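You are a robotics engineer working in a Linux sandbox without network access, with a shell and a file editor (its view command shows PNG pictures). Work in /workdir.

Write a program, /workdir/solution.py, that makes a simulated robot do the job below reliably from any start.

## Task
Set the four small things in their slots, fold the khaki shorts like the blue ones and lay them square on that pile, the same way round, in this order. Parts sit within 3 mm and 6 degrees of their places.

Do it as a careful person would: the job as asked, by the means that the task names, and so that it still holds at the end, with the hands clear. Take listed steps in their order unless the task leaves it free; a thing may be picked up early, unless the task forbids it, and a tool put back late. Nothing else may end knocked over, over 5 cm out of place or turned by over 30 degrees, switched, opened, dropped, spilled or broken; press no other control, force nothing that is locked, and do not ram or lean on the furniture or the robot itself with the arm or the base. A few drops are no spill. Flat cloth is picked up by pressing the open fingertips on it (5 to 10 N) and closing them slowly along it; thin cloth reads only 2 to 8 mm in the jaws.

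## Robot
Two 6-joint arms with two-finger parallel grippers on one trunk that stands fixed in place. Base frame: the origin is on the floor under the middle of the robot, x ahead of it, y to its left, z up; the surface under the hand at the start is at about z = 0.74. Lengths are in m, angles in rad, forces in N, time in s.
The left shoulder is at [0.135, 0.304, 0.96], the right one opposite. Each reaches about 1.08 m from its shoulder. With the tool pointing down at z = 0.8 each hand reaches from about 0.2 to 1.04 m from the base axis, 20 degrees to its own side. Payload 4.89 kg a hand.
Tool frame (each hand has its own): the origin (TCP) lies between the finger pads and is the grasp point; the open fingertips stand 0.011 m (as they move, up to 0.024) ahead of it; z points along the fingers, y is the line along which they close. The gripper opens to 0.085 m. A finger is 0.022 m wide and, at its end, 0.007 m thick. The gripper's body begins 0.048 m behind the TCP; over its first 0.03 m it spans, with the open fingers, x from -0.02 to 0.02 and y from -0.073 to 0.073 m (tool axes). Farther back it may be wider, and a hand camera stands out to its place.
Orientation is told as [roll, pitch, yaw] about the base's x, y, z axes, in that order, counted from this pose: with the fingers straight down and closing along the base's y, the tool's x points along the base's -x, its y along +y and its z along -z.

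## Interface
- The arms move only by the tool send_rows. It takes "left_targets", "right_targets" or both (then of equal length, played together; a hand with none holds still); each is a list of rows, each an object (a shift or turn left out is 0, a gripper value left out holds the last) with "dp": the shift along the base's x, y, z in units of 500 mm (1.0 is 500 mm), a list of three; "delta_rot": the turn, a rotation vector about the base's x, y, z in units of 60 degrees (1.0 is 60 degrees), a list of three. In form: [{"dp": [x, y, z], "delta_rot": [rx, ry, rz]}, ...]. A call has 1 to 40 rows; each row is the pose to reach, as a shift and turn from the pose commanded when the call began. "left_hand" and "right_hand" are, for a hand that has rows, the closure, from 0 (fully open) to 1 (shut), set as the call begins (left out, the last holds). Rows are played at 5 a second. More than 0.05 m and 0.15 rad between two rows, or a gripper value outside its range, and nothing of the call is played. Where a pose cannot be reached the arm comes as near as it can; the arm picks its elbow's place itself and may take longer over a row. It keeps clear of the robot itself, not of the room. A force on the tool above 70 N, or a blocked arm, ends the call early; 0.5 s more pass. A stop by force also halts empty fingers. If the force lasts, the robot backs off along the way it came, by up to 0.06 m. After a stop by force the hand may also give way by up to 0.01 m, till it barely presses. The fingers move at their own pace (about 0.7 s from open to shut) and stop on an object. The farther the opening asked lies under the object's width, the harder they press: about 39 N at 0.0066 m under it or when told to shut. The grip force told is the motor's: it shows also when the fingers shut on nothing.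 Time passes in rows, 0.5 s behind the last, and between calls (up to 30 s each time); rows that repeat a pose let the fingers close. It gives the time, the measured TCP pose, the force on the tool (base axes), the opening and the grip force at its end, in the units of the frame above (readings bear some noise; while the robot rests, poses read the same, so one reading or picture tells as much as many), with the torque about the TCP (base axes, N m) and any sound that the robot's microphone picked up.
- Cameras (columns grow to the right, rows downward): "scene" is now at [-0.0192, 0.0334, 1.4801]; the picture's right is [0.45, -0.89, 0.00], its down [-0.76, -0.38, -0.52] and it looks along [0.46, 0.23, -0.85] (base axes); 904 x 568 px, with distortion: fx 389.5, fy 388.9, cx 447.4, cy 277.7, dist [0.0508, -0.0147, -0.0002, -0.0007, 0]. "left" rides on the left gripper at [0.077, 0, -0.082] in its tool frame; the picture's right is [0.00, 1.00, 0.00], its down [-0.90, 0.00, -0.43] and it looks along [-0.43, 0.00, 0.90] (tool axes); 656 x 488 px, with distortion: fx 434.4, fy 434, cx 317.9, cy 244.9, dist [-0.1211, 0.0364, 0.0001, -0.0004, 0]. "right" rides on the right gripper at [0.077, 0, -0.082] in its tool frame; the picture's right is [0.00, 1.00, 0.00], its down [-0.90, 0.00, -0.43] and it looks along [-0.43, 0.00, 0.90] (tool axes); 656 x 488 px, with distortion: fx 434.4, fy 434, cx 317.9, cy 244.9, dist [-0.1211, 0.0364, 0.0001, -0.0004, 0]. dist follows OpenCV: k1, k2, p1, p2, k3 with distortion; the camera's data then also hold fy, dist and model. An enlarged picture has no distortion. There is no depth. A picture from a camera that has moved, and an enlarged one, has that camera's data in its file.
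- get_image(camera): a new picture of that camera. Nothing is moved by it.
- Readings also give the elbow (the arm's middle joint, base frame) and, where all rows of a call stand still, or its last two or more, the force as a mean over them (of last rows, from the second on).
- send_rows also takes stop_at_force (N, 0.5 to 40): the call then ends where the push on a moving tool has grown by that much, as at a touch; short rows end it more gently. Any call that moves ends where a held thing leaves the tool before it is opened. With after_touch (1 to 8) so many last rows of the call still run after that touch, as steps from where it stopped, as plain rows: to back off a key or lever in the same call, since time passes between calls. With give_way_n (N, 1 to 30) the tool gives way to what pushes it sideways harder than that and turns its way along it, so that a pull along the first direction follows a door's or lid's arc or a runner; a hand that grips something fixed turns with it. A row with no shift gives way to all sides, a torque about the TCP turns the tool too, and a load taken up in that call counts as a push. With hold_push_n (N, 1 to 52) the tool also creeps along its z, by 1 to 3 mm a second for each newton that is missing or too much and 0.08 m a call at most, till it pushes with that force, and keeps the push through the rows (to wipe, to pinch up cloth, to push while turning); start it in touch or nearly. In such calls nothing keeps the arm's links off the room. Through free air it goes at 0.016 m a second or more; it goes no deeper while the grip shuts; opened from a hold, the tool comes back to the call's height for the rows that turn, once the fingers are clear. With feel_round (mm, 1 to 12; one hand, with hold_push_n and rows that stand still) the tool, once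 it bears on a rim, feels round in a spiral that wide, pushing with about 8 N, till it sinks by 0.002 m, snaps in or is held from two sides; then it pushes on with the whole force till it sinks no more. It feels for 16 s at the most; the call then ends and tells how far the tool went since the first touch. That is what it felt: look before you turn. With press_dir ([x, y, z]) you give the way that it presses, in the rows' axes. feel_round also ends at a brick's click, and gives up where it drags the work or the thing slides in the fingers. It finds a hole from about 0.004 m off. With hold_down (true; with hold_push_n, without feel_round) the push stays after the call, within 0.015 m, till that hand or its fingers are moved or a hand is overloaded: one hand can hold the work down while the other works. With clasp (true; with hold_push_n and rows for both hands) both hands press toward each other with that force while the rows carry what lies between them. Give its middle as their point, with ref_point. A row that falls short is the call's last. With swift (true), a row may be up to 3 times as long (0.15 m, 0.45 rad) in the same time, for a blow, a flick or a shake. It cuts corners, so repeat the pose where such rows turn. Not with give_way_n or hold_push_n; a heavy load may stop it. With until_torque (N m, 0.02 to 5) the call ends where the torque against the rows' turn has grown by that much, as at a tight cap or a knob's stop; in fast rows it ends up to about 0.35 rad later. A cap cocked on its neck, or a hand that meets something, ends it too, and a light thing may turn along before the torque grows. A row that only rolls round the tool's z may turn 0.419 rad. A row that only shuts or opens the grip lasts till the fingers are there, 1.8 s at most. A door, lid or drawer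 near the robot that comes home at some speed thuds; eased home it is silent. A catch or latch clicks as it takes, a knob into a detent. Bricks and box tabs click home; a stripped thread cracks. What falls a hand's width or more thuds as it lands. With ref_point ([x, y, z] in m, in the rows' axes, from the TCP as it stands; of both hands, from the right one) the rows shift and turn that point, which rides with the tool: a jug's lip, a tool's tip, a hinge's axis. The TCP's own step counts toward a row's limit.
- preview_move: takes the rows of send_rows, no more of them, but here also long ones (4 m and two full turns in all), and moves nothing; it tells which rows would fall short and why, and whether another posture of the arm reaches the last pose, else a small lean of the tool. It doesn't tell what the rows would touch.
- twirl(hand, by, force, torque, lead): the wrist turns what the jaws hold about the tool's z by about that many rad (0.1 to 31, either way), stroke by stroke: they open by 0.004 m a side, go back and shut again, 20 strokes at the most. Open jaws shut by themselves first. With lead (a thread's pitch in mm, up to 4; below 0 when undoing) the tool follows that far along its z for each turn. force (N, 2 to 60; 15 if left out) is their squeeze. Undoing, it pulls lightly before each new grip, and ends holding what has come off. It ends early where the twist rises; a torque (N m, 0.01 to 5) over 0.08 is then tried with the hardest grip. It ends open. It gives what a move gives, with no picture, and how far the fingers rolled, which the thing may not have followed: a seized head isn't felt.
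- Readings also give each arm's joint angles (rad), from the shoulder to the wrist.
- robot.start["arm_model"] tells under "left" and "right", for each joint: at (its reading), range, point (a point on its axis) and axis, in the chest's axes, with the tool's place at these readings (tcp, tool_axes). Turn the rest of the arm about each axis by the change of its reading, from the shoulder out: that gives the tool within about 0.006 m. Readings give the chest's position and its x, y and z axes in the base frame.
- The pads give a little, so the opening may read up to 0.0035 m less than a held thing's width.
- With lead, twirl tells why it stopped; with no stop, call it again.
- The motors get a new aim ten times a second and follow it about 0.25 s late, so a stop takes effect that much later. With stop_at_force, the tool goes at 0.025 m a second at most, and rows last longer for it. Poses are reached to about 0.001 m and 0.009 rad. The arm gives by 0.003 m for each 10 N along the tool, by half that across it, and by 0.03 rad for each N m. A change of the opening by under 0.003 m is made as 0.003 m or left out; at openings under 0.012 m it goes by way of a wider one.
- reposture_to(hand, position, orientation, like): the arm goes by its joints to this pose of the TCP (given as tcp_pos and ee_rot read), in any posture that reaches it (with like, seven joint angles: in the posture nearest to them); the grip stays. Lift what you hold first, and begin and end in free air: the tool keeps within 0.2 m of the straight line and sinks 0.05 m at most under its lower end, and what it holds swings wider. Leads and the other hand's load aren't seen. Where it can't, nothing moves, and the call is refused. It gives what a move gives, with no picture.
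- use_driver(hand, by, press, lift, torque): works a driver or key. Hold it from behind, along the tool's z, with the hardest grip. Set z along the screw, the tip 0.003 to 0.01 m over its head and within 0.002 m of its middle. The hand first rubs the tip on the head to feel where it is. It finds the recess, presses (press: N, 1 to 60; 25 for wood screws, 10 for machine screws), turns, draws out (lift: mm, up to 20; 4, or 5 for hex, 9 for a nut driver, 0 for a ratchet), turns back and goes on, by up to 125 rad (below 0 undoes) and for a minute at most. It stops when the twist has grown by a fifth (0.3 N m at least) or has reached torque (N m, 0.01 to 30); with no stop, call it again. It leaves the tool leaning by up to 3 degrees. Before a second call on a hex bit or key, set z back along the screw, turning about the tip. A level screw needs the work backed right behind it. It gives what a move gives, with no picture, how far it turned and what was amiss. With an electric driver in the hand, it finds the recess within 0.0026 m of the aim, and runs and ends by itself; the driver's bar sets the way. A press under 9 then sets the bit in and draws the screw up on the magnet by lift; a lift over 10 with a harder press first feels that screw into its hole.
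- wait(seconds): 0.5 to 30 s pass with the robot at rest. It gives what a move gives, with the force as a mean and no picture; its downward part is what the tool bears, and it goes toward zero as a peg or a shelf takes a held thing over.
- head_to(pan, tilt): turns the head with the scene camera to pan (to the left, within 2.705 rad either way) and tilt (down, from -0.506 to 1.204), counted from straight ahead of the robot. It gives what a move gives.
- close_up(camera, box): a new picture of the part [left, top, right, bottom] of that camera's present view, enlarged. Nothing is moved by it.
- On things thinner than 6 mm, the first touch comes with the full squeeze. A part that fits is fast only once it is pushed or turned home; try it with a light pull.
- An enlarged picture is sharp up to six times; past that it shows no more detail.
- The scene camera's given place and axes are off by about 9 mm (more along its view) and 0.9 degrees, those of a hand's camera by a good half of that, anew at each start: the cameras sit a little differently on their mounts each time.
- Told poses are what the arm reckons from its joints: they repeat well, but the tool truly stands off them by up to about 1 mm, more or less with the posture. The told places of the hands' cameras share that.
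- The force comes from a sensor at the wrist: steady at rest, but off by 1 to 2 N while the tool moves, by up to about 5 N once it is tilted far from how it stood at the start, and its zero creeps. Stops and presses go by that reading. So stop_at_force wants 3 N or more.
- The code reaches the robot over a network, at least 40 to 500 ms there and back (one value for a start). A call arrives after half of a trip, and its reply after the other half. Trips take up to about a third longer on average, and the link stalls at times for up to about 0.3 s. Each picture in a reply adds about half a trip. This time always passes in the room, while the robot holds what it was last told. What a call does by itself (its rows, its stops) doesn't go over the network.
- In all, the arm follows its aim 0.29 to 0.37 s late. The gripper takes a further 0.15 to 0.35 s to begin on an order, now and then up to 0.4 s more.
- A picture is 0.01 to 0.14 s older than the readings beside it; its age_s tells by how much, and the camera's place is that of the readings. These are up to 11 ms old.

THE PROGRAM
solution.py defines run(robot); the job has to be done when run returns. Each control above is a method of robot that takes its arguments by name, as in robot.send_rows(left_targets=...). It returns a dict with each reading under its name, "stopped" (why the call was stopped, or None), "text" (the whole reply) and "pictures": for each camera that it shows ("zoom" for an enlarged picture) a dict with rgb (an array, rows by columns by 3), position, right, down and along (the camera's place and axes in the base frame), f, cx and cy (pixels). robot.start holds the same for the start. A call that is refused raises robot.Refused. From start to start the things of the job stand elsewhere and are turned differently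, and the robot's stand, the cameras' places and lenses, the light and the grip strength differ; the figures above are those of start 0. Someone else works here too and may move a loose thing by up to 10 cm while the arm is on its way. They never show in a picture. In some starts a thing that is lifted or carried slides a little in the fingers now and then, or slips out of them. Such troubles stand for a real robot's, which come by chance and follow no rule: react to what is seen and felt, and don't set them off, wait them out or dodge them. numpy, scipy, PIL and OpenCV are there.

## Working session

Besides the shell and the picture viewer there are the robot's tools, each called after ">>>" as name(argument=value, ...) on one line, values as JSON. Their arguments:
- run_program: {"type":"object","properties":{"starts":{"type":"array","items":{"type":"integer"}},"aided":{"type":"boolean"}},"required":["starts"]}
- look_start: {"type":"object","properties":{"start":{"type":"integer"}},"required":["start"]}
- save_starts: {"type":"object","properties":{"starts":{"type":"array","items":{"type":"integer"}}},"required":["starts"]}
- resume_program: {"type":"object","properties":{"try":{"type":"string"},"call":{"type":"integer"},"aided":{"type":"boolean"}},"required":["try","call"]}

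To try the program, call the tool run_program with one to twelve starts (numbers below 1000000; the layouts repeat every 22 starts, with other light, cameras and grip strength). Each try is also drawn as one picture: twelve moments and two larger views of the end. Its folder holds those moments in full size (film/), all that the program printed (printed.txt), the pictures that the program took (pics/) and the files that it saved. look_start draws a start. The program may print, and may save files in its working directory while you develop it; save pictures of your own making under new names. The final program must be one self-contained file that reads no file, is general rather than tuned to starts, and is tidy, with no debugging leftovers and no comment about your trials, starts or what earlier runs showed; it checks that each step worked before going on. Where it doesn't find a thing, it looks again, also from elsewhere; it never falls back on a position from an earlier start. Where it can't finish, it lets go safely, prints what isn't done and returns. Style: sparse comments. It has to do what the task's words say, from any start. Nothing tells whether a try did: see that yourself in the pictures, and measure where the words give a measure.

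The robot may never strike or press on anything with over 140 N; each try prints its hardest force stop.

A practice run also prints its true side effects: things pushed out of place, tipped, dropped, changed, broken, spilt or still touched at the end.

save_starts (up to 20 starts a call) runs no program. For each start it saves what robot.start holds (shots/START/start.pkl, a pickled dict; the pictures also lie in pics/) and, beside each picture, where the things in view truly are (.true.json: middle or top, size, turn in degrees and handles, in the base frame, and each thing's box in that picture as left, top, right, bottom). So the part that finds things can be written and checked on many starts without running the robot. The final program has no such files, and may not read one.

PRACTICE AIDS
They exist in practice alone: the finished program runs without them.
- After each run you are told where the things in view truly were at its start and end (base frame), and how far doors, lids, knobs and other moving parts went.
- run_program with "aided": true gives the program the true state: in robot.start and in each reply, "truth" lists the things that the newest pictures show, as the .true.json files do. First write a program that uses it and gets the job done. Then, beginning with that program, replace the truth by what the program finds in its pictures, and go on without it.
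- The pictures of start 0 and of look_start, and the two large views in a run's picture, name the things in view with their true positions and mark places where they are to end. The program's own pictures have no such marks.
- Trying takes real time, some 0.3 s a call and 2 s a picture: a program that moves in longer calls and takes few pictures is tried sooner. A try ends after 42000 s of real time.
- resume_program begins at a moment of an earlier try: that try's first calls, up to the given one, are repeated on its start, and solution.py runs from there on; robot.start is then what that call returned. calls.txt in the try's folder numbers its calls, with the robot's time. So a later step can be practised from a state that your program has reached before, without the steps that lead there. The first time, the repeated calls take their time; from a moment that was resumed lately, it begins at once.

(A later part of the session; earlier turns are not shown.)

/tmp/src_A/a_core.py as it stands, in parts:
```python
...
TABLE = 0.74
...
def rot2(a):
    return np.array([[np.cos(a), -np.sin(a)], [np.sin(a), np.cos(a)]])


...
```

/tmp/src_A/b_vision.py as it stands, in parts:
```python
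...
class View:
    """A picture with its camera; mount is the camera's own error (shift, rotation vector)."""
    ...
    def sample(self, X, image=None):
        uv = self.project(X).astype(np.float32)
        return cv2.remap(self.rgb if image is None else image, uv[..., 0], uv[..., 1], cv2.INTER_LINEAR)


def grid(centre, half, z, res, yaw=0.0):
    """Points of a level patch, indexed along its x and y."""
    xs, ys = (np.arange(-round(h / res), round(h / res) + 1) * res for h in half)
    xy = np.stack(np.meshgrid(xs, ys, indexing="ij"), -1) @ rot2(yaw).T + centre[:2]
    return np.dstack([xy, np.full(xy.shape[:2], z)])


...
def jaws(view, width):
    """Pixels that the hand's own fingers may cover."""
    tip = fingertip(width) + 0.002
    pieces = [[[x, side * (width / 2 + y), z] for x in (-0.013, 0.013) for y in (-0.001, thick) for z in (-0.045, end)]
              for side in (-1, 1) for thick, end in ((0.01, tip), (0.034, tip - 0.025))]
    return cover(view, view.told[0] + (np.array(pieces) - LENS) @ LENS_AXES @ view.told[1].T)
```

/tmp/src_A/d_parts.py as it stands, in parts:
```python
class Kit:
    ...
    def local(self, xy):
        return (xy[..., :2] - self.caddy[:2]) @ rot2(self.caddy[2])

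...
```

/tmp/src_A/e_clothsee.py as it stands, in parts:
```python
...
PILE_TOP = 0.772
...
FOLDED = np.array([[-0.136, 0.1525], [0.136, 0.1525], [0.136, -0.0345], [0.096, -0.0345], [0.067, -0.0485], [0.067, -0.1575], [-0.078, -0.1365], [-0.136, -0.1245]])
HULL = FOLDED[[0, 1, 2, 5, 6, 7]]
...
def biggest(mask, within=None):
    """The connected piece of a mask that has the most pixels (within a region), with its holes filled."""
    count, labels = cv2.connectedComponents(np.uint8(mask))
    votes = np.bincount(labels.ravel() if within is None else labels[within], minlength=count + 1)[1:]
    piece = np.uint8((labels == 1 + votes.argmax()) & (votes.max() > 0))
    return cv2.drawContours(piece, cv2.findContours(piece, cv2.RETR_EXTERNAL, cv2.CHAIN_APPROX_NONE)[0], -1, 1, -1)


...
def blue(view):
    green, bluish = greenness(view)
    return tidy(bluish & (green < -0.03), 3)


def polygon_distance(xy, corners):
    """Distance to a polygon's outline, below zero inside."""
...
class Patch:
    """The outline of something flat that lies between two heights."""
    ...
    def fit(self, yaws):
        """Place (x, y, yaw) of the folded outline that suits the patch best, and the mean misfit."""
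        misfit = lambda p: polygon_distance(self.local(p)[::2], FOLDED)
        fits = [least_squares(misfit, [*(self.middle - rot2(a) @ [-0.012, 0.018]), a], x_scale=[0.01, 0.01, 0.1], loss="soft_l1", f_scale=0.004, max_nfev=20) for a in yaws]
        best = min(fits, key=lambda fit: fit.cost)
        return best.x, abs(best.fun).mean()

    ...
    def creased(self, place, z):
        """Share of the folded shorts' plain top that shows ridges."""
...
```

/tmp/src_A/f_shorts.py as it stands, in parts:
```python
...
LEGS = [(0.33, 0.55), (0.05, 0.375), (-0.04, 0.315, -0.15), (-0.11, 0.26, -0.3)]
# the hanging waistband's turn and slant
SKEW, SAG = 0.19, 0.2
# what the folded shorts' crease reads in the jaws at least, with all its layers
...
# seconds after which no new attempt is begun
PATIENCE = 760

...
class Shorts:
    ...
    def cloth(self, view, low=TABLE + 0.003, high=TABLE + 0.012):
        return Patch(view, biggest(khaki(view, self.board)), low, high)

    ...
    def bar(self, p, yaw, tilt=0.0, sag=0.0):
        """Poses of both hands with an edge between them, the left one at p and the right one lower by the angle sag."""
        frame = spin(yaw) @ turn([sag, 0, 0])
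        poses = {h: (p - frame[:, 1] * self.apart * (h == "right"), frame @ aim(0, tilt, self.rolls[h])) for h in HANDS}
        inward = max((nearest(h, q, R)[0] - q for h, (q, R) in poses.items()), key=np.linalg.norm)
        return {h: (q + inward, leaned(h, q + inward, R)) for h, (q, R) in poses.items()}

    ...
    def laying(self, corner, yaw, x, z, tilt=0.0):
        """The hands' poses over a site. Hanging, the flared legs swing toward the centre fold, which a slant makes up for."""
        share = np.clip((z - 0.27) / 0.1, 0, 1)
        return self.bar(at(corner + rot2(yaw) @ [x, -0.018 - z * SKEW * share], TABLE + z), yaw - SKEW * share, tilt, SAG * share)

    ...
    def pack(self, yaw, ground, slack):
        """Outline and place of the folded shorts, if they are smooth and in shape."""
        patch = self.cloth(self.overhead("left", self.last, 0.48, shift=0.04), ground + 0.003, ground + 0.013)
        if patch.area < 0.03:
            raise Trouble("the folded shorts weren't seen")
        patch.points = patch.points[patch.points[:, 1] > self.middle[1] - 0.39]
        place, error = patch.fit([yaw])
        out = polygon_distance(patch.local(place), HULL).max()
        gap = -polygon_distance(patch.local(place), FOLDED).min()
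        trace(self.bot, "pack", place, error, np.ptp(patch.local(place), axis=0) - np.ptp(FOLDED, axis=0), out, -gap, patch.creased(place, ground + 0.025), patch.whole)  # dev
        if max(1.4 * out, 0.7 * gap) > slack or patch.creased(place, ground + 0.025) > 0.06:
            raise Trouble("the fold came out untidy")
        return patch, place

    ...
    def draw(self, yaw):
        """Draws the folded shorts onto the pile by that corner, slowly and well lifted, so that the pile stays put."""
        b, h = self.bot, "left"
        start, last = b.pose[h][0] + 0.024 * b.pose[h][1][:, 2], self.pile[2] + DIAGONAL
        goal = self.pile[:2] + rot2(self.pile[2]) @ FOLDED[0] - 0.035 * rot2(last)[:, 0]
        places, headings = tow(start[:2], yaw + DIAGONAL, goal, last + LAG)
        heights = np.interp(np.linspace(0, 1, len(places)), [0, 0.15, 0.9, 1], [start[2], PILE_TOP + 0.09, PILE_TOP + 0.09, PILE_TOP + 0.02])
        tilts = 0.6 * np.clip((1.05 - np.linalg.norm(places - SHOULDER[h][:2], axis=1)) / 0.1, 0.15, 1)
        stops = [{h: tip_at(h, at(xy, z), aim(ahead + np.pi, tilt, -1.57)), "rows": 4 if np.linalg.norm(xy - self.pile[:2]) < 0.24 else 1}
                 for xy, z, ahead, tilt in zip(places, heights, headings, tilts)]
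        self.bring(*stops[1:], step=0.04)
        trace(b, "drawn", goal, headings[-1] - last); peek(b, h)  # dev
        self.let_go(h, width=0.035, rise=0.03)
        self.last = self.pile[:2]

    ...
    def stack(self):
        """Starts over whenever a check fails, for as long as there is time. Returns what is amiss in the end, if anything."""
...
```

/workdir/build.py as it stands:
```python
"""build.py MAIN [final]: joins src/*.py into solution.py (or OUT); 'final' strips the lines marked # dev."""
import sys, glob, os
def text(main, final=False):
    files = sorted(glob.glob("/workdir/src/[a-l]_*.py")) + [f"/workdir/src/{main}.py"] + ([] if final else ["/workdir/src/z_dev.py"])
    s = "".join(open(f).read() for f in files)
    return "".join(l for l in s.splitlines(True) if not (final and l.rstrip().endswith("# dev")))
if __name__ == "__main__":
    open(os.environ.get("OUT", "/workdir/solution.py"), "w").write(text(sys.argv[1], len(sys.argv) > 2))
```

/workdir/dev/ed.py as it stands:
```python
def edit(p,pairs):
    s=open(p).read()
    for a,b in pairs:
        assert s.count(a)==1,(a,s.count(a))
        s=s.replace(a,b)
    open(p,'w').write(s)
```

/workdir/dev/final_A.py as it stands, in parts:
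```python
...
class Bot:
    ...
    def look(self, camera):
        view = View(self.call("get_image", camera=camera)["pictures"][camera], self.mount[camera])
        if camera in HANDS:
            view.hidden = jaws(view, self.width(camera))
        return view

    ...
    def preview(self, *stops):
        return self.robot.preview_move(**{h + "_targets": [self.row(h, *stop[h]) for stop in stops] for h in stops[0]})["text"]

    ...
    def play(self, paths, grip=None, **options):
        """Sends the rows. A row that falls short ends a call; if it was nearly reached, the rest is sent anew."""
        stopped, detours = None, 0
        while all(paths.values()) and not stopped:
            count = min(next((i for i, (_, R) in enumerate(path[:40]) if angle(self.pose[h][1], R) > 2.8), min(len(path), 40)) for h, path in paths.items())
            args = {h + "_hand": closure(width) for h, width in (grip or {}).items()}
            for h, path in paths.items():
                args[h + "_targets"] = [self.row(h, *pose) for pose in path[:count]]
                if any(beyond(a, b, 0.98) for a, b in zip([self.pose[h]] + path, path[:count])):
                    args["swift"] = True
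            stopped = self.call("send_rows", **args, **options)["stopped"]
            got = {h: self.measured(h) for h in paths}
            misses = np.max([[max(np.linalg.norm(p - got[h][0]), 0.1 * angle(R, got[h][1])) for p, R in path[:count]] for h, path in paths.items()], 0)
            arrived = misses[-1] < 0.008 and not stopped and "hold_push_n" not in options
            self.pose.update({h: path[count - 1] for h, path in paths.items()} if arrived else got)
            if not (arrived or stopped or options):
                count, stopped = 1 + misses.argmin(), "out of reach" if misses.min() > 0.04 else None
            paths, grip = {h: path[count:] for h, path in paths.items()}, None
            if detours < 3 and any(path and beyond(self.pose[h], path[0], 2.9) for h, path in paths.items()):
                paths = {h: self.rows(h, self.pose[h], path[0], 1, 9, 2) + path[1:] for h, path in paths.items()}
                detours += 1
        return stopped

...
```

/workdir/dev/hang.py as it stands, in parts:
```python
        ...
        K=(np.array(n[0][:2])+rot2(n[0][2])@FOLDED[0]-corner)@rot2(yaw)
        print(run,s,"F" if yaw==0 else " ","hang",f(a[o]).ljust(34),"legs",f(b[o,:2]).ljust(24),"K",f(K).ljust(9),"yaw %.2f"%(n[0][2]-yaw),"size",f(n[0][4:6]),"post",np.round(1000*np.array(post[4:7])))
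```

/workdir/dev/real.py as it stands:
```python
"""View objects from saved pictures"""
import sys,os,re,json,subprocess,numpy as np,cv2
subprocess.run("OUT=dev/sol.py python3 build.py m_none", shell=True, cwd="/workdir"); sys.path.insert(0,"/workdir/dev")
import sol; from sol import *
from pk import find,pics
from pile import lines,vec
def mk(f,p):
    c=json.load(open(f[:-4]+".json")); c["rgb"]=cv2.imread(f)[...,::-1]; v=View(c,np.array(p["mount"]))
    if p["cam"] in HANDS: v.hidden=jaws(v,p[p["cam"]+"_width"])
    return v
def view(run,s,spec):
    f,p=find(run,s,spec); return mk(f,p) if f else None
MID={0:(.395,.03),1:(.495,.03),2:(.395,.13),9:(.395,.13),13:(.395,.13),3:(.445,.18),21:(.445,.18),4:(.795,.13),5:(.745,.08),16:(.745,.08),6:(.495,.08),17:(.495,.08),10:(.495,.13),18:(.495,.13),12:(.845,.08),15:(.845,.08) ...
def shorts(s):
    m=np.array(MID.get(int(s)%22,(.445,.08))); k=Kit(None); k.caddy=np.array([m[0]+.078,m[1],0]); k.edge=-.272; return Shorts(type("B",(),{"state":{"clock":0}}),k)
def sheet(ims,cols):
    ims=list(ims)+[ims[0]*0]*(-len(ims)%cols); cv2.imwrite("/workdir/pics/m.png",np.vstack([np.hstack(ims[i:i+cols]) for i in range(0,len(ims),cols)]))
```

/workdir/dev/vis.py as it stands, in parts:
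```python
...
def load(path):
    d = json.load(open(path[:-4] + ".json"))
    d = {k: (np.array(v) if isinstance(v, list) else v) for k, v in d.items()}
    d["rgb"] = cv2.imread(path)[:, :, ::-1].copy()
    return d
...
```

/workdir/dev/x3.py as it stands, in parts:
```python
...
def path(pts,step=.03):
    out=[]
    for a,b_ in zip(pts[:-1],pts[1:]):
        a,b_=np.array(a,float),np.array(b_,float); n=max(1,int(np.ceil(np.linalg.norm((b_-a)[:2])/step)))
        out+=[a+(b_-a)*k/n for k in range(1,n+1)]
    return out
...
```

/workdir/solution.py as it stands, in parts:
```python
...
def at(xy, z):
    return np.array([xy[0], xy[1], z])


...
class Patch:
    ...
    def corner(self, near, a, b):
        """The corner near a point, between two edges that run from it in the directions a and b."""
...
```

View /workdir/runs/035_start200/film.png

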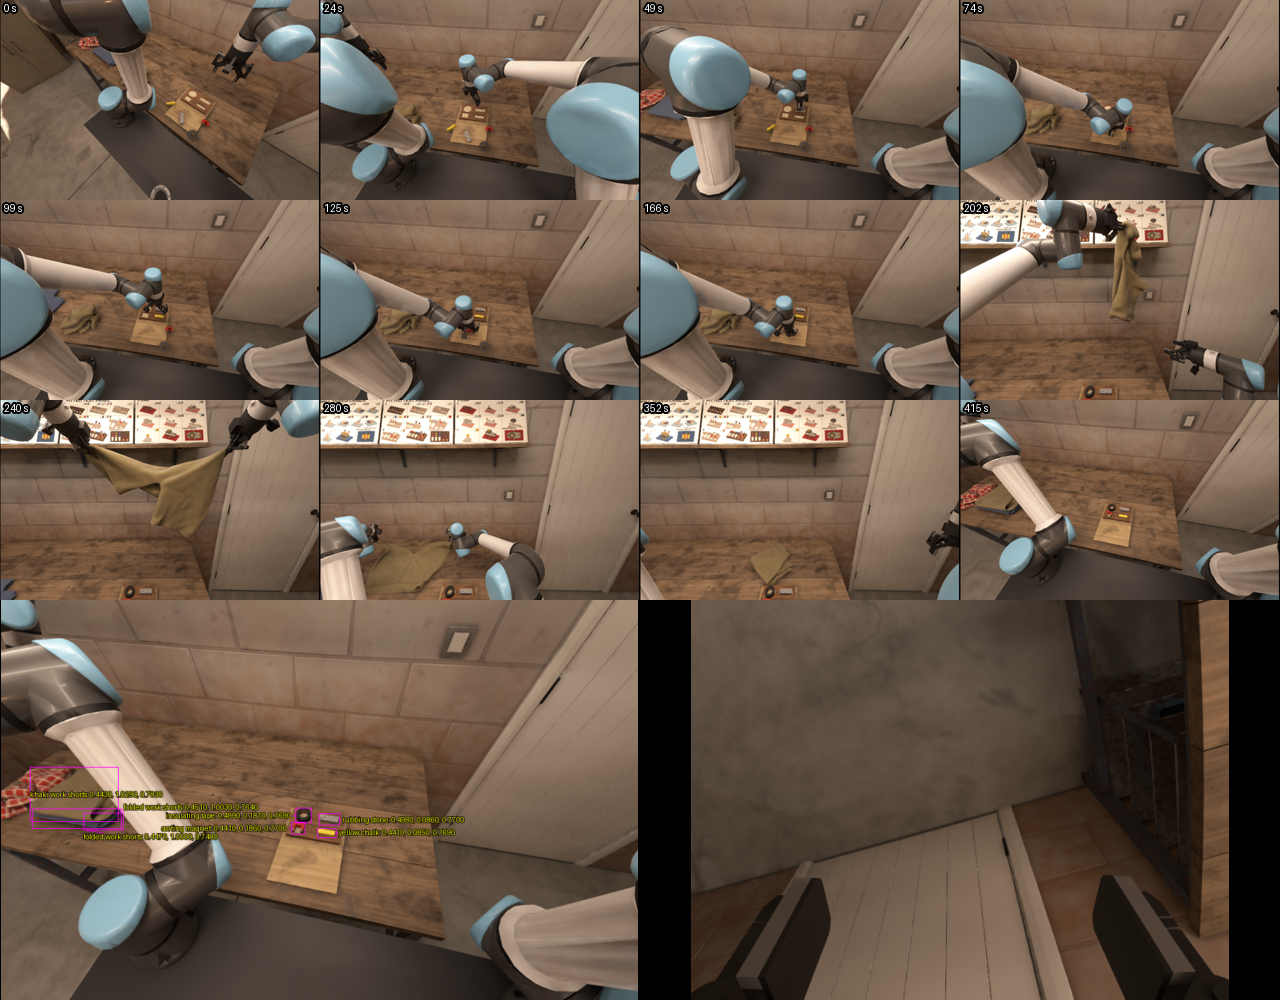

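```bash
cd /workdir/dev; cat > final_check.py <<'E'
"""final_check.py RUN : rectified last pictures + measures against the true top slab (ENDS holds the run report's end truth)"""
from real import *
import glob
ENDS={
"035":{200:(.451,1.003,-90,.447,1.0,-94),201:(.589,1.052,-88,.582,1.049,-91),202:(.928,.988,-103,.927,.997,-106),203:None,204:(.566,.94,-95,.558,.945,-97),205:(.544,.933,-86,.536,.933,-89),
206:(.473,.945,-93,.464,.947,-95),207:(.407,.981,-90,.399,.979,-92),208:(.531,.985,-87,.523,.985,-90),209:(.486,.959,-90,.478,.957,-92),210:(.972,.932,-96,.966,.939,-99),211:(.452,.997,-89,.447,.994,-93)}}
exec(open("ends.py").read()) if os.path.exists("ends.py") else None
def V_(f):
    c=json.load(open(f[:-4]+".json")); c["rgb"]=cv2.imread(f)[...,::-1]; v=View(c,np.zeros(6)); v.hidden=jaws(v,.085); return v
def place(t): 
    a=np.radians(t[2]+90); return np.r_[np.array(t[:2])+rot2(a)@[0,.0025],a]
run=sys.argv[1]; ims=[]; S=int(sys.argv[2]) if len(sys.argv)>2 else 400; only=list(map(int,sys.argv[3].split(","))) if len(sys.argv)>3 else None
for s,t in ENDS[run].items():
    if t is None or (only and s not in only): continue
    fs=sorted(glob.glob(f"/workdir/runs/{run}_start{s}/pics/*_left.png")); v=V_(fs[-1]); top=place(t[:3]); bot=place(t[3:]); sh=shorts(s)
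    # camera bias: the bare pile as the same camera saw it, against the truth
    bias=None
    for f in fs[::-1][1:]:
        w=V_(f)
        if np.linalg.norm(w.pos[:2]-top[:2])<.2 and w.pos[2]>1.15:
            p=Patch(w,biggest(blue(w)),TABLE+.004,PILE_TOP)
            if abs(p.area-.069)<.006: bias=p.fit([top[2]])[0]-(top+bot)/2; break
    k=sh.cloth(v,PILE_TOP+.003,PILE_TOP+.013); k.points=k.points-bias[:2]; k.middle=k.middle-bias[:2]; pl,err=k.fit([top[2]])
    ext=lambda P:np.r_[FOLDED.min(0)-k.local(P).min(0),k.local(P).max(0)-FOLDED.max(0)]
    mm=lambda a:np.round(1000*np.array(a)).astype(int).tolist()
    print(s,"bias",mm(bias[:2]),"edges top",mm(ext(top)),"bottom",mm(ext(bot)),"size",mm(np.ptp(k.local(pl),axis=0)-np.ptp(FOLDED,axis=0)),"yaw %.1f"%np.degrees(pl[2]-top[2]),"out",mm(polygon_distance(k.local(pl),HULL).max()),"creased %.3f"%k.creased(pl+np.r_[bias[:2],0],PILE_TOP+.025),k.whole)
    X=grid(top[:2]+bias[:2],(.21,.21),PILE_TOP+.01,.42/S,top[2]); im=np.ascontiguousarray(np.stack([v.sample(X,v.rgb[...,c].astype(np.float32)) for c in (2,1,0)],-1)[:S,:S]); im=np.uint8(np.clip(im*(150/np.percentile(im,80)),0,255))
    cv2.polylines(im,[np.int32((FOLDED[:,::-1]+.21)/.42*S)],True,(0,255,255),1); im=np.ascontiguousarray(im[::-1,::-1]); cv2.putText(im,str(s),(4,16),0,.55,(255,255,255),2); ims.append(im)
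sheet(ims,4 if S<=400 else 2)
E
python3 final_check.py 035 400
```

```text
200 bias [7, 4] edges top [11, -3, 0, 17] bottom [16, -9, 0, 19] size [11, 17] yaw 0.8 out 17 creased 0.008 True
201 bias [-5, 0] edges top [4, -10, 6, 2] bottom [3, -16, 9, 0] size [8, -5] yaw 1.0 out 7 creased 0.000 True
202 bias [6, -4] edges top [7, -18, 1, 16] bottom [11, -10, 1, 11] size [8, -3] yaw -0.5 out 9 creased 0.000 True
204 bias [1, -4] edges top [4, -17, 3, 8] bottom [0, -14, 10, 9] size [6, -7] yaw 1.0 out 3 creased 0.001 True
205 bias [4, -5] edges top [-1, -11, 7, 12] bottom [-3, -12, 14, 19] size [5, -1] yaw 1.1 out 4 creased 0.002 True
206 bias [6, 0] edges top [16, -3, -2, 9] bottom [7, -3, 4, 4] size [10, -2] yaw -2.8 out 6 creased 0.004 True
207 bias [9, 7] edges top [10, 3, -7, -2] bottom [6, 0, -1, 1] size [4, 0] yaw -0.9 out 3 creased 0.000 True
208 bias [13, -6] edges top [3, -4, 9, 7] bottom [-2, -6, 14, 1] size [12, -5] yaw -3.1 out 9 creased 0.000 True
209 bias [5, 5] edges top [7, -2, -2, 12] bottom [3, -6, 4, 18] size [4, 8] yaw 2.5 out 8 creased 0.000 True
210 bias [1, -8] edges top [6, 0, 1, 14] bottom [5, 6, 9, 14] size [8, 14] yaw -0.2 out 12 creased 0.003 True
211 bias [0, -5] edges top [0, -6, 1, 3] bottom [2, -14, 5, 1] size [1, -4] yaw -0.7 out 3 creased 0.018 True
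```

View /workdir/pics/m.png

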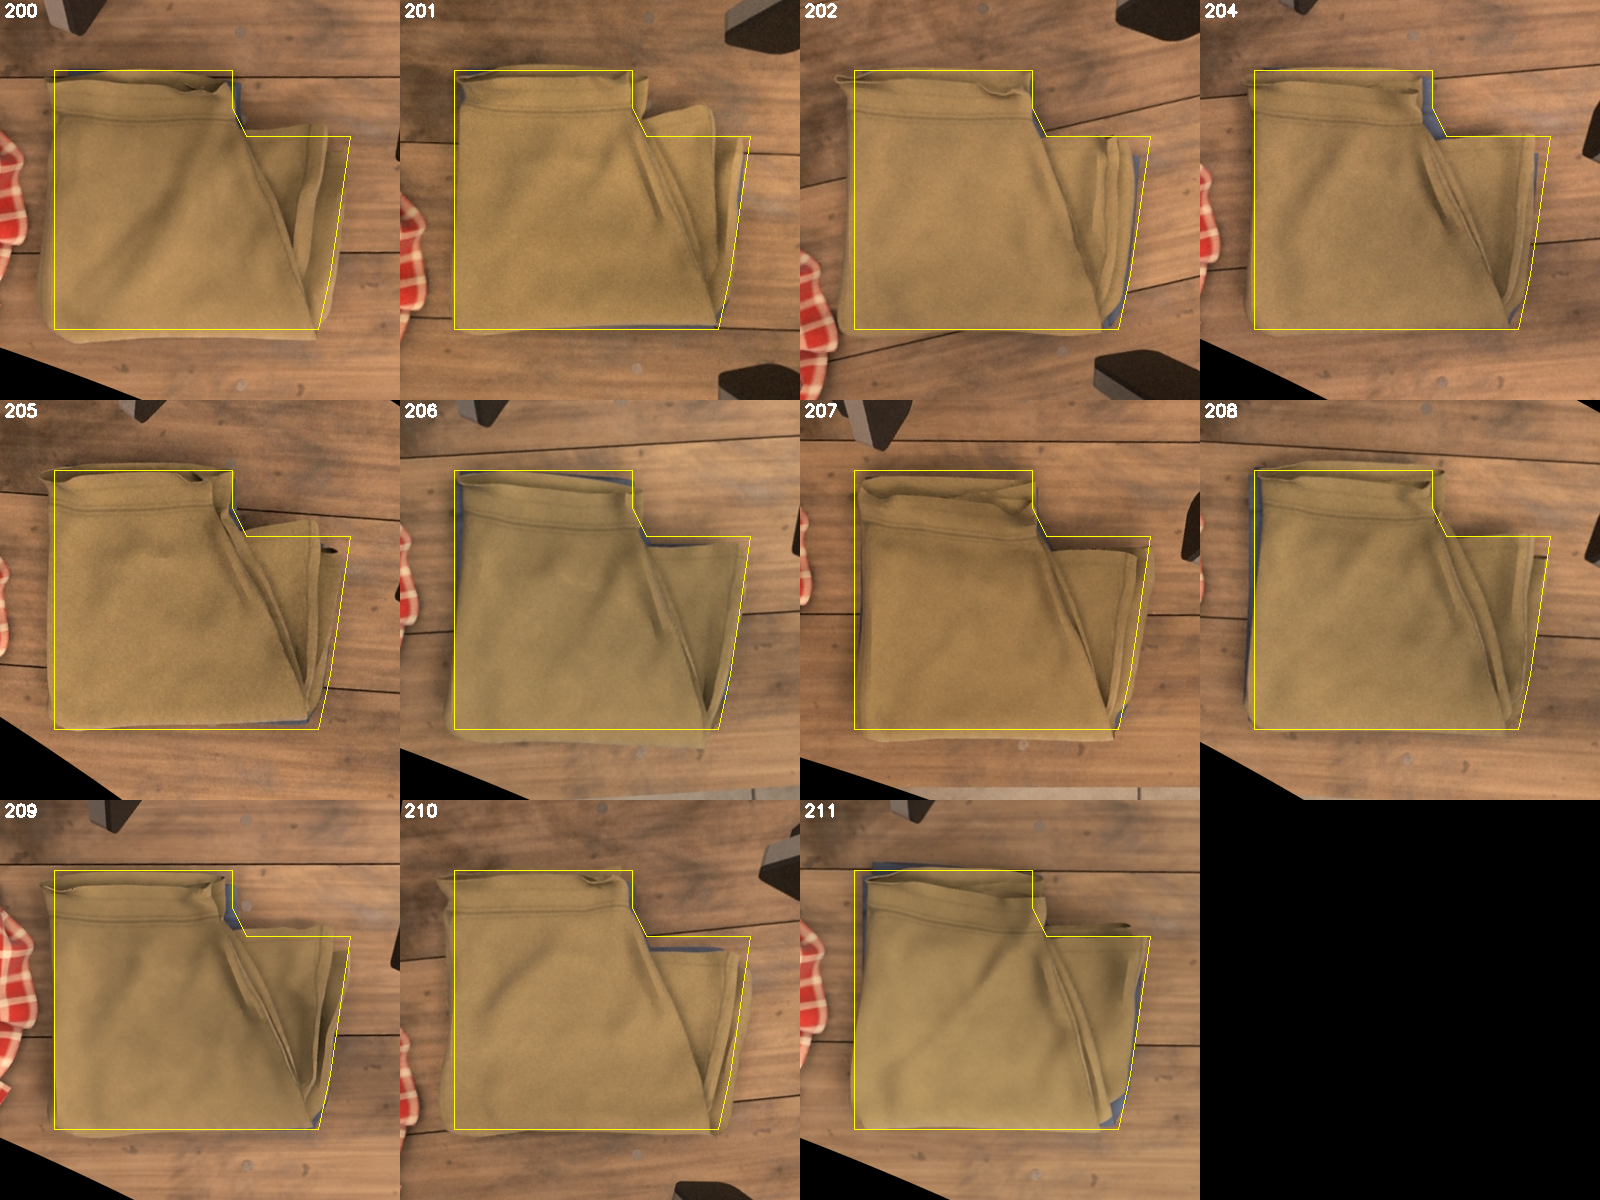

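```bash
cd /workdir/dev
cat > seq.py <<'E'
"""seq.py RUN START W COLS [lo hi]: overhead + scene pictures of the cloth stage of a final-build run"""
import sys,glob,json,cv2,numpy as np
run,s,W,cols=sys.argv[1],sys.argv[2],int(sys.argv[3]),int(sys.argv[4]); lo,hi=map(int,sys.argv[5:7]) if len(sys.argv)>5 else (0,9999)
fs=sorted(glob.glob(f"/workdir/runs/{run}_start{s}/pics/*.png")); ims=[]; began=False
for f in fs:
    c=json.load(open(f[:-4]+".json")); n=int(f.split("/")[-1].split("_")[0]); cam=f.split("_")[-1][:-4]
    over=cam=="left" and c["along"][2]<-.7 and c["position"][2]>1.07
    if cam=="scene" and c["along"][2]>-.5: began=True
    if not began or not lo<=n<=hi or not(over or (cam=="scene" and "o" not in sys.argv[7:])): continue
    im=cv2.imread(f)
    if cam=="scene": im=im[:520,105:805]
    im=cv2.resize(im,(W,W*3//4),interpolation=cv2.INTER_AREA); cv2.putText(im,str(n),(3,14),0,.5,(255,255,0),2); ims.append(im)
print(len(ims)); ims+=[ims[0]*0]*(-len(ims)%cols); cv2.imwrite("/workdir/pics/m.png",np.vstack([np.hstack(ims[i:i+cols]) for i in range(0,len(ims),cols)]))
E
python3 seq.py 035 203 200 8; grep head_to ../runs/035_start203/calls.txt ../runs/035_start202/calls.txt | cut -d/ -f3-
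```

```text
30
035_start203/calls.txt:2 4.4 s head_to
035_start203/calls.txt:110 177.9 s head_to
035_start203/calls.txt:202 421.7 s head_to
035_start203/calls.txt:317 635.1 s head_to
035_start203/calls.txt:361 729.1 s head_to
035_start203/calls.txt:469 993.5 s head_to
035_start202/calls.txt:2 3.3 s head_to
035_start202/calls.txt:120 179.6 s head_to
035_start202/calls.txt:214 410.2 s head_to
035_start202/calls.txt:261 514.5 s head_to
035_start202/calls.txt:369 758.5 s head_to
```

View /workdir/pics/m.png

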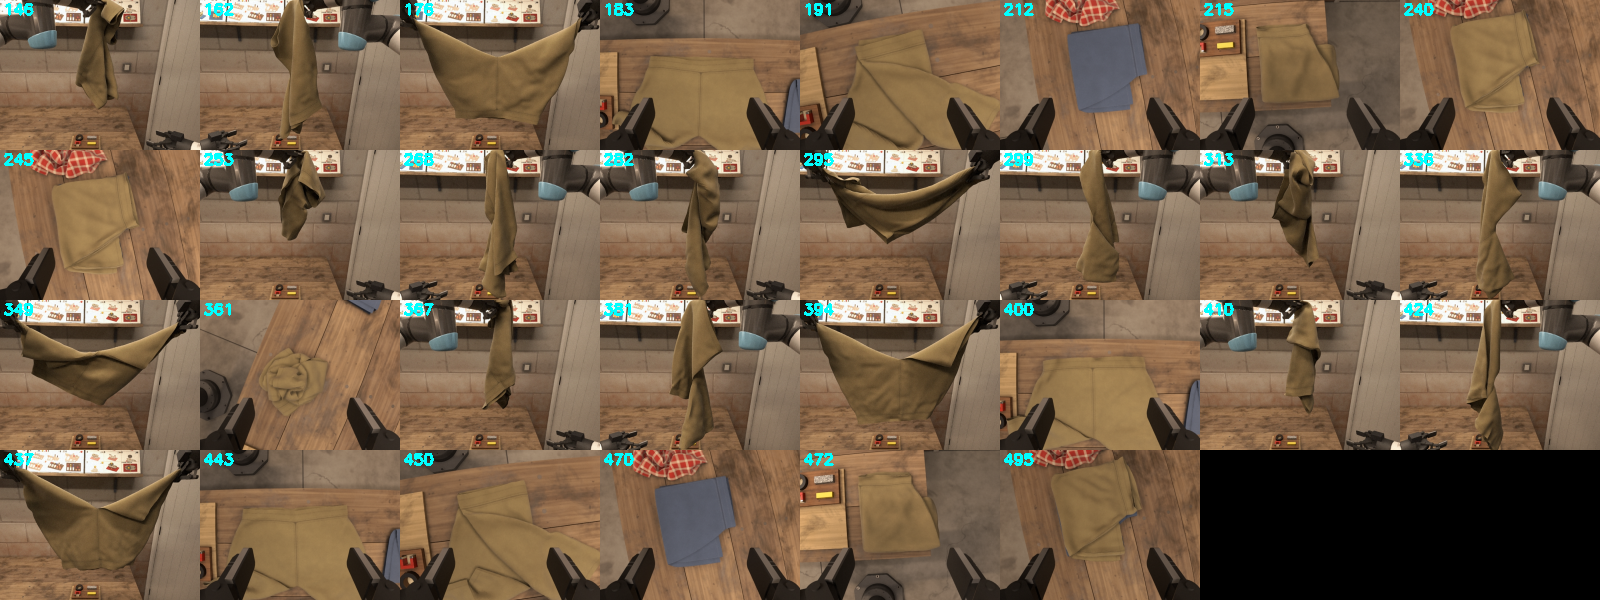

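```bash
cd /workdir/dev; python3 seq.py 035 202 200 8; cp ../pics/m.png ../pics/m2.png; cat > packs.py <<'E'
"""packs.py RUN S start:pic,... : rectified packs (on the table or pile) with measures"""
from real import *
def V_(f):
    c=json.load(open(f[:-4]+".json")); c["rgb"]=cv2.imread(f)[...,::-1]; v=View(c,np.zeros(6)); v.hidden=jaws(v,.085); return v
run,S=sys.argv[1],int(sys.argv[2]); ims=[]; mm=lambda a:np.round(1000*np.array(a)).astype(int).tolist()
for spec in sys.argv[3].split(","):
    s,n=spec.split(":"); v=V_(f"/workdir/runs/{run}_start{s}/pics/{int(n):03d}_left.png"); sh=shorts(s); g=PILE_TOP if v.pos[1]>.7 else TABLE
    k=sh.cloth(v,g+.003,g+.013); k.points=k.points[k.points[:,1]>sh.middle[1]-.39]; pl,err=k.fit([0,-.8]); d=polygon_distance(k.local(pl),HULL); e=polygon_distance(k.local(pl),FOLDED)
    print(spec,"yaw %.2f"%pl[2],"size",mm(np.ptp(k.local(pl),axis=0)-np.ptp(FOLDED,axis=0)),"out",mm(d.max()),"at",mm(k.local(pl)[d.argmax()]),"gap",mm(-e.min()),"at",mm(k.local(pl)[e.argmin()]),"creased %.3f"%k.creased(pl,g+.025))
    X=grid(pl[:2],(.21,.21),g+.01,.42/S,pl[2]); im=np.ascontiguousarray(np.stack([v.sample(X,v.rgb[...,c].astype(np.float32)) for c in (2,1,0)],-1)[:S,:S]); im=np.uint8(np.clip(im*(150/np.percentile(im,80)),0,255))
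    cv2.polylines(im,[np.int32((FOLDED[:,::-1]+.21)/.42*S)],True,(0,255,255),1); im=np.ascontiguousarray(im[::-1,::-1]); cv2.putText(im,spec,(4,16),0,.55,(255,255,255),2); ims.append(im)
sheet(ims,4)
E
python3 packs.py 035 360 203:215,203:240,203:472,203:495
```

```text
22
203:215 yaw 0.01 size [7, -81] out 6 at [117, 159] gap 11 at [56, -61] creased 0.000
203:240 yaw -0.05 size [0, 14] out 16 at [-6, -163] gap 11 at [50, -144] creased 0.000
203:472 yaw 0.01 size [15, -88] out 9 at [145, 75] gap 21 at [46, -65] creased 0.000
203:495 yaw -0.01 size [7, 27] out 20 at [10, -170] gap 19 at [48, -118] creased 0.000
```

View /workdir/pics/m.png

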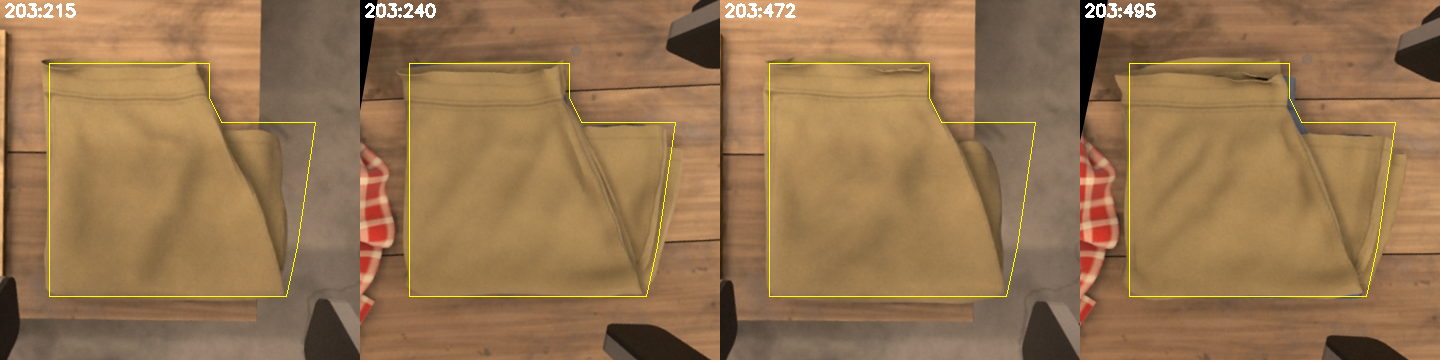

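View /workdir/pics/m2.png

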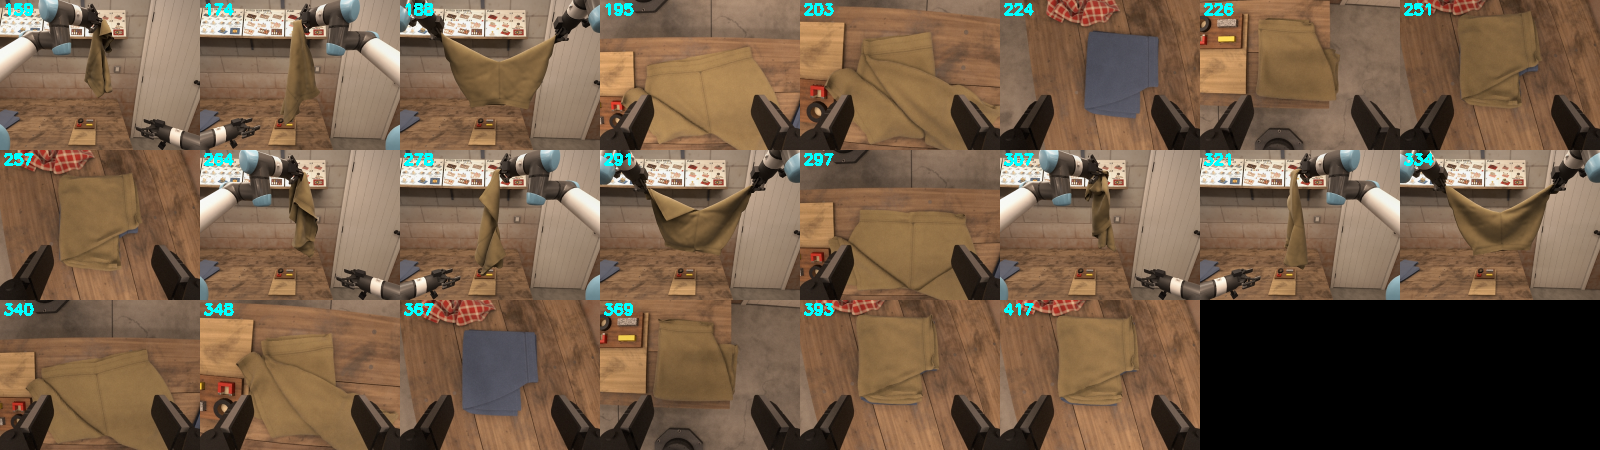

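```bash
cd /workdir/dev; python3 packs.py 035 300 202:226,202:251,202:369,202:393; python3 - <<'E'
import glob,re
for d in sorted(glob.glob("/workdir/runs/02[789]_start*/log.txt")):
    run,s=d.split("/")[3].split("_start"); L=open(d).read().splitlines()
    for i,l in enumerate(L):
        if "] drawn" in l:
            post=next((k for k in L[i:] if "] pack [" in k),None); pre=next(k for k in L[i::-1] if "] pack [" in k)
            f=lambda k:re.sub(r".*\] pack \[.*?\] \S+ ","",k.split("| L")[0])
            if post and int(s)%22 in (4,5,12,14,15,16): print(run,s,int(s)%22,"pre",f(pre),"post",f(post))
E
grep -h "^SKEW" ../runs/02[789]_start169/solution.py; grep -h "^V = \|skew=" ../runs/027_start169/solution.py | cut -c1-200
```

```text
202:226 yaw -0.04 size [11, -69] out 11 at [110, 164] gap 26 at [41, -70] creased 0.000
202:251 yaw -0.19 size [9, 24] out 20 at [122, 172] gap 17 at [50, -113] creased 0.000
202:369 yaw -0.05 size [13, -65] out 8 at [134, 160] gap 6 at [61, -60] creased 0.000
202:393 yaw -0.24 size [8, -3] out 8 at [125, 161] gap 13 at [53, -142] creased 0.000
027 169 15 pre [0.0105, -0.0476] 0.0054 -0.0126 0.0112 False  post [-0.0041, 0.0132] 0.0137 -0.0184 0.0101 True 
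027 180 4 pre [0.0196, -0.0775] 0.0133 -0.0219 0.0 False  post [-0.0018, 0.0346] 0.0264 -0.0324 0.0335 True 
027 190 14 pre [0.0054, -0.0667] 0.0078 -0.0129 0.0 False  post [0.0074, 0.0262] 0.0179 -0.0128 0.0456 False 
027 190 14 pre [0.01, -0.0776] 0.0068 -0.016 0.0025 False  post [0.0071, 0.0168] 0.0105 -0.0149 0.0001 False 
028 169 15 pre [0.0075, -0.0488] 0.0057 -0.0077 0.0023 False  post [-0.0106, -0.0043] 0.0005 -0.0153 0.0 True 
028 170 16 pre [0.006, -0.071] 0.0072 -0.0068 0.0009 False  post [-0.0029, 0.0023] 0.0074 -0.0253 0.0 True 
028 188 12 pre [0.0108, -0.0834] 0.0149 -0.0256 0.0003 True  post [0.0136, 0.0467] 0.0327 -0.0268 0.0458 True 
028 190 14 pre [0.0047, -0.0847] 0.0075 -0.0069 0.0 False  post [0.0004, 0.0068] 0.0082 -0.0086 0.0124 False 
029 166 12 pre [0.0088, -0.052] 0.0075 -0.0088 0.0 True  post [0.0039, -0.0038] 0.0052 -0.0116 0.0 True 
029 169 15 pre [0.0196, -0.0505] 0.012 -0.0209 0.0 True  post [0.0168, 0.0018] 0.0103 -0.0185 0.0 False 
029 170 16 pre [0.0048, -0.0702] 0.0082 -0.011 0.0 True  post [0.0013, 0.0172] 0.0116 -0.0148 0.0004 False 
029 190 14 pre [0.0064, -0.0768] 0.0046 -0.0109 0.0056 False  post [0.0019, 0.0165] 0.0144 -0.0144 0.0 False 
SKEW, SAG = 0.18, 0.2
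SKEW, SAG = 0.19, 0.2
V = dict(short=0.024, back=-0.004, wipe=0.013, wipe2=0.015, inset=0.028, edge=0.021, slack=0.002, site=1.01, sag=0.2, skew=0.22, end=0.24, pull=0.038, low=0.09,
```

View /workdir/pics/m.png

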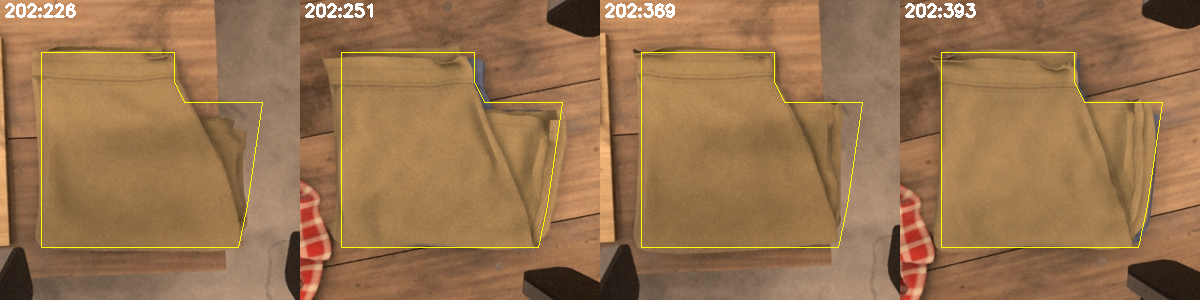

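```bash
cd /workdir; python3 - <<'E'
import sys; sys.path.insert(0,"dev")
from ed import edit
edit("src/f_shorts.py",[
('''# the hanging waistband's turn and slant
SKEW, SAG = 0.19, 0.2''','''# the hanging waistband's turn for a fold on either side of the board (carried over, the shorts spread), and its slant
SKEW, SAG = {"left": 0.19, "right": 0.165}, 0.2'''),
('''        return self.bar(at(corner + rot2(yaw) @ [x, -0.018 - z * SKEW * share], TABLE + z), yaw - SKEW * share, tilt, SAG * share)''',
'''        skew = share * SKEW["left" if corner[1] > self.middle[1] else "right"]
        return self.bar(at(corner + rot2(yaw) @ [x, -0.018 - z * skew], TABLE + z), yaw - skew, tilt, SAG * share)'''),
("ground + 0.003, ground + 0.013)","ground + 0.003, ground + 0.017)"),
("rot2(self.pile[2]) @ FOLDED[0] - 0.035 * rot2(last)[:, 0]","rot2(self.pile[2]) @ (FOLDED[0] + [0.025, -0.03])"),
("PATIENCE = 760","PATIENCE = 900"),
])
E
python3 -c "
import numpy as np; print(-0.035*np.array([np.cos(2.31),np.sin(2.31)]))"
python3 build.py m_final final; python3 - <<'E'
import ast,re,collections
s=open("/workdir/solution.py").read(); t=ast.parse(s)
names=collections.Counter(re.findall(r"[A-Za-z_]\w*",s))
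defs=[n.name for n in ast.walk(t) if isinstance(n,(ast.FunctionDef,ast.ClassDef))]+[x.id for n in t.body if isinstance(n,ast.Assign) for x in ast.walk(n.targets[0]) if isinstance(x,ast.Name)]+[a.asname or a.name for n in t.body if isinstance(n,(ast.Import,ast.ImportFrom)) for a in n.names]
print("unused:",[d for d in defs if names[d]<2])
attrs=collections.defaultdict(lambda:[0,0])
for n in ast.walk(t):
    if isinstance(n,ast.Attribute): attrs[n.attr][isinstance(n.ctx,ast.Load)]+=1
print("write-only attrs:",[a for a,(w,r) in attrs.items() if w and not r])
for f in ast.walk(t):
    if isinstance(f,ast.FunctionDef):
        st={n.id for n in ast.walk(f) if isinstance(n,ast.Name) and isinstance(n.ctx,ast.Store)}|{a.arg for a in f.args.args}; ld={n.id for n in ast.walk(f) if isinstance(n,ast.Name) and isinstance(n.ctx,ast.Load)}
        if st-ld-{"_","self"}: print(f.name,st-ld-{"_","self"})
print(len(s.splitlines()),max(map(len,s.splitlines())),sum(len(l)>160 for l in s.splitlines()))
E
sed -n '/^class View/,/^# -* seeing cloth/p' solution.py | grep '#\|"""' | cut -c1-170
```

```text
[ 0.02357949 -0.02586518]
unused: []
write-only attrs: ['kit', 'whole']
halve {'b'}
take_band {'b'}
pack {'error'}
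1505 196 11
    """A picture with its camera; mount is the camera's own error (shift, rotation vector)."""
    """Points of a level patch, indexed along its x and y."""
    """Pixels that the hand's own fingers may cover."""
# ---------------------------------------------------------------- the caddy and its parts
# size of each part, and the middle of its slot in the caddy's frame
# weights of the log colours that make a part stand out, and how far below the part's own level its edge lies
    """Best match of the caddy's pattern of slots: (x, y, yaw) and its score."""
    """Points on a slot's rim, and the outward direction at each."""
    """Sight lines along the outline of each slot's pale floor."""
    """The camera's mount error and the caddy's place, from (view, slot edges) pairs."""
    """Convex pieces of what shows in the part's colour, in its own frame."""
    """Most likely place of a part among the allowed points of the bench."""
    """The part's pixels near a point, how far they extend in each direction, and where that is to be trusted."""
    """Middle and axes of a part from its outlines, and the misfit in pixels. Nothing shows below lowest."""
    """Finds the caddy and seats the parts with the left hand."""
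        """Measures how the hand's camera sits on its mount, from views of the empty slots."""
        """Measures the caddy's place anew by its empty slots."""
        """The bench's front edge, along the caddy's x."""
        """Looks over the bench till each named part has been seen."""
        """Pose of a part from two close views, with its z as far up as its shape allows."""
        """A part that was felt to sink into its slot need only be seen there."""
        """Height of what stands under each point, leaving out the named part."""
        """Ways to take a box by its top: (cost, TCP, tool axes, width)."""
        """Grip and release for the part's next move: to its slot if it lies flat, else flat onto the board."""
        """Sets the held part down. Where it bears on a slot's rim, it is tried a little to each side."""
        """Takes a part at one pose of the hand and sets it down at another. Returns whether it arrived, and went all the way down."""
        """Seats the parts, those in the middle of the board first."""
        """Looks whether the seated parts are still in their slots; the caddy may have been nudged."""
# ---------------------------------------------------------------- seeing cloth
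```

```bash
cd /workdir; awk 'length>160 && !/# dev$/ {print FILENAME": "FNR": "$0}' src/[a-f]_*.py; for s in 201 208; do echo $s; grep -n head_to runs/035_start$s/calls.txt | tr '\n' ';'; done; echo; awk '$1>=95 && $1<=125' runs/035_start201/calls.txt | tr '\n' ';' | sed 's/send_rows/S/g; s/get_image/I/g; s/preview_move/P/g' | cut -c1-900
```

```text
src/d_parts.py: 45:         for offset, distance, swivel, slant in (((0, 0), 0.24, -1.2, 0.35), ((0, 0), 0.24, 1.2, 0.35), ((0.03, 0), 0.36, 0, 0.1), ((-0.14, 0), 0.4, 0.4 * SIDE[h], 0)):
src/d_parts.py: 65:             self.caddy = least_squares(lambda p: 1000 * np.r_[slot_misfit(view, edges, p), 0.02 * (p - known)], known, x_scale=0.005, loss="soft_l1", f_scale=0.3).x
src/e_clothsee.py: 9: FOLDED = np.array([[-0.136, 0.1525], [0.136, 0.1525], [0.136, -0.0345], [0.096, -0.0345], [0.067, -0.0485], [0.067, -0.1575], [-0.078, -0.1365], [-0.136, -0.1245]])
src/e_clothsee.py: 85:         fits = [least_squares(misfit, [*(self.middle - rot2(a) @ [-0.012, 0.018]), a], x_scale=[0.01, 0.01, 0.1], loss="soft_l1", f_scale=0.004, max_nfev=20) for a in yaws]
src/f_shorts.py: 53:         return np.r_[200 * (places[-1] - goal), 15 * (headings[-1] - last), np.linspace(0.6, 1.5, 24) * hitch, np.diff(p[1:]), 6 * np.maximum(abs(hitch) - 0.6, 0), 300 * np.maximum(far - 1.08, 0)]
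src/f_shorts.py: 158:         b.move({**{h: b.pose[h] for h in hands}, "rows": 4}, {h: b.shifted(h, rise * UP - 0.07 * b.pose[h][1][:, 2]) for h in hands}, grip={h: width for h in hands}, step=0.03)
src/f_shorts.py: 201:         xy = inside[(np.minimum(depth, 0.06) - 0.1 * np.linalg.norm(inside - patch.middle, axis=1) - np.maximum(far - 0.95, 0) * 0.5 - 0.05 * over_board).argmax()]
src/f_shorts.py: 266:             arm = (start + (length - start) * min(1, 2.5 * s) - 0.03 * np.sin(np.pi * s)) / 2 * np.array([0, SIDE[upper] * np.sin(sweep * s), np.cos(sweep * s)])
src/f_shorts.py: 319:             b.move({holder: level(holder, self.top + [0, 0.05 * SIDE[holder], 0], 1.57), other: level(other, self.top + [-0.04, 0.25 * SIDE[other], -0.39], 0, 0.9)}, rows=10, **FAST)
src/f_shorts.py: 338:             middle = np.array([np.interp(lying, [0, 0.17, 0.24, 0.38], [start, x + 0.225, x + 0.31, x + 0.37]), np.interp(lying, [0.17, 0.33], [y, self.middle[1] + 0.41]), TABLE + height])
src/f_shorts.py: 379:         arc = lambda t: at(start + (end - start) * (1 - np.cos(t)) / 2 + 0.51 * radius * np.sin(t) * v, TABLE + 0.029 + 0.6 * radius * np.sin(t) + 0.012 * t / np.pi)
201
2:2 4.2 s head_to;93:93 108.7 s head_to;147:147 178.8 s head_to;242:242 358.3 s head_to;208
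2:2 4.4 s head_to;119:119 163.4 s head_to;127:127 180.7 s head_to;227:227 391.5 s head_to;
95 112.5 s S;96 113.7 s S;97 113.8 s I;98 115.1 s S;99 118.3 s S;100 123.1 s S;101 123.9 s S;102 125.9 s S;103 126.0 s I;104 127.4 s S;105 127.4 s I;106 127.5 s I;107 127.6 s I;108 130.0 s S;109 130.0 s I;110 130.1 s I;111 130.2 s I;112 130.4 s P;113 132.3 s S;114 135.9 s S;115 139.3 s S;116 143.4 s S;117 143.5 s I;118 144.7 s S;119 144.7 s I;120 144.8 s I;121 144.9 s I;122 146.5 s S;123 146.5 s I;124 146.6 s I;125 146.7 s I;
```

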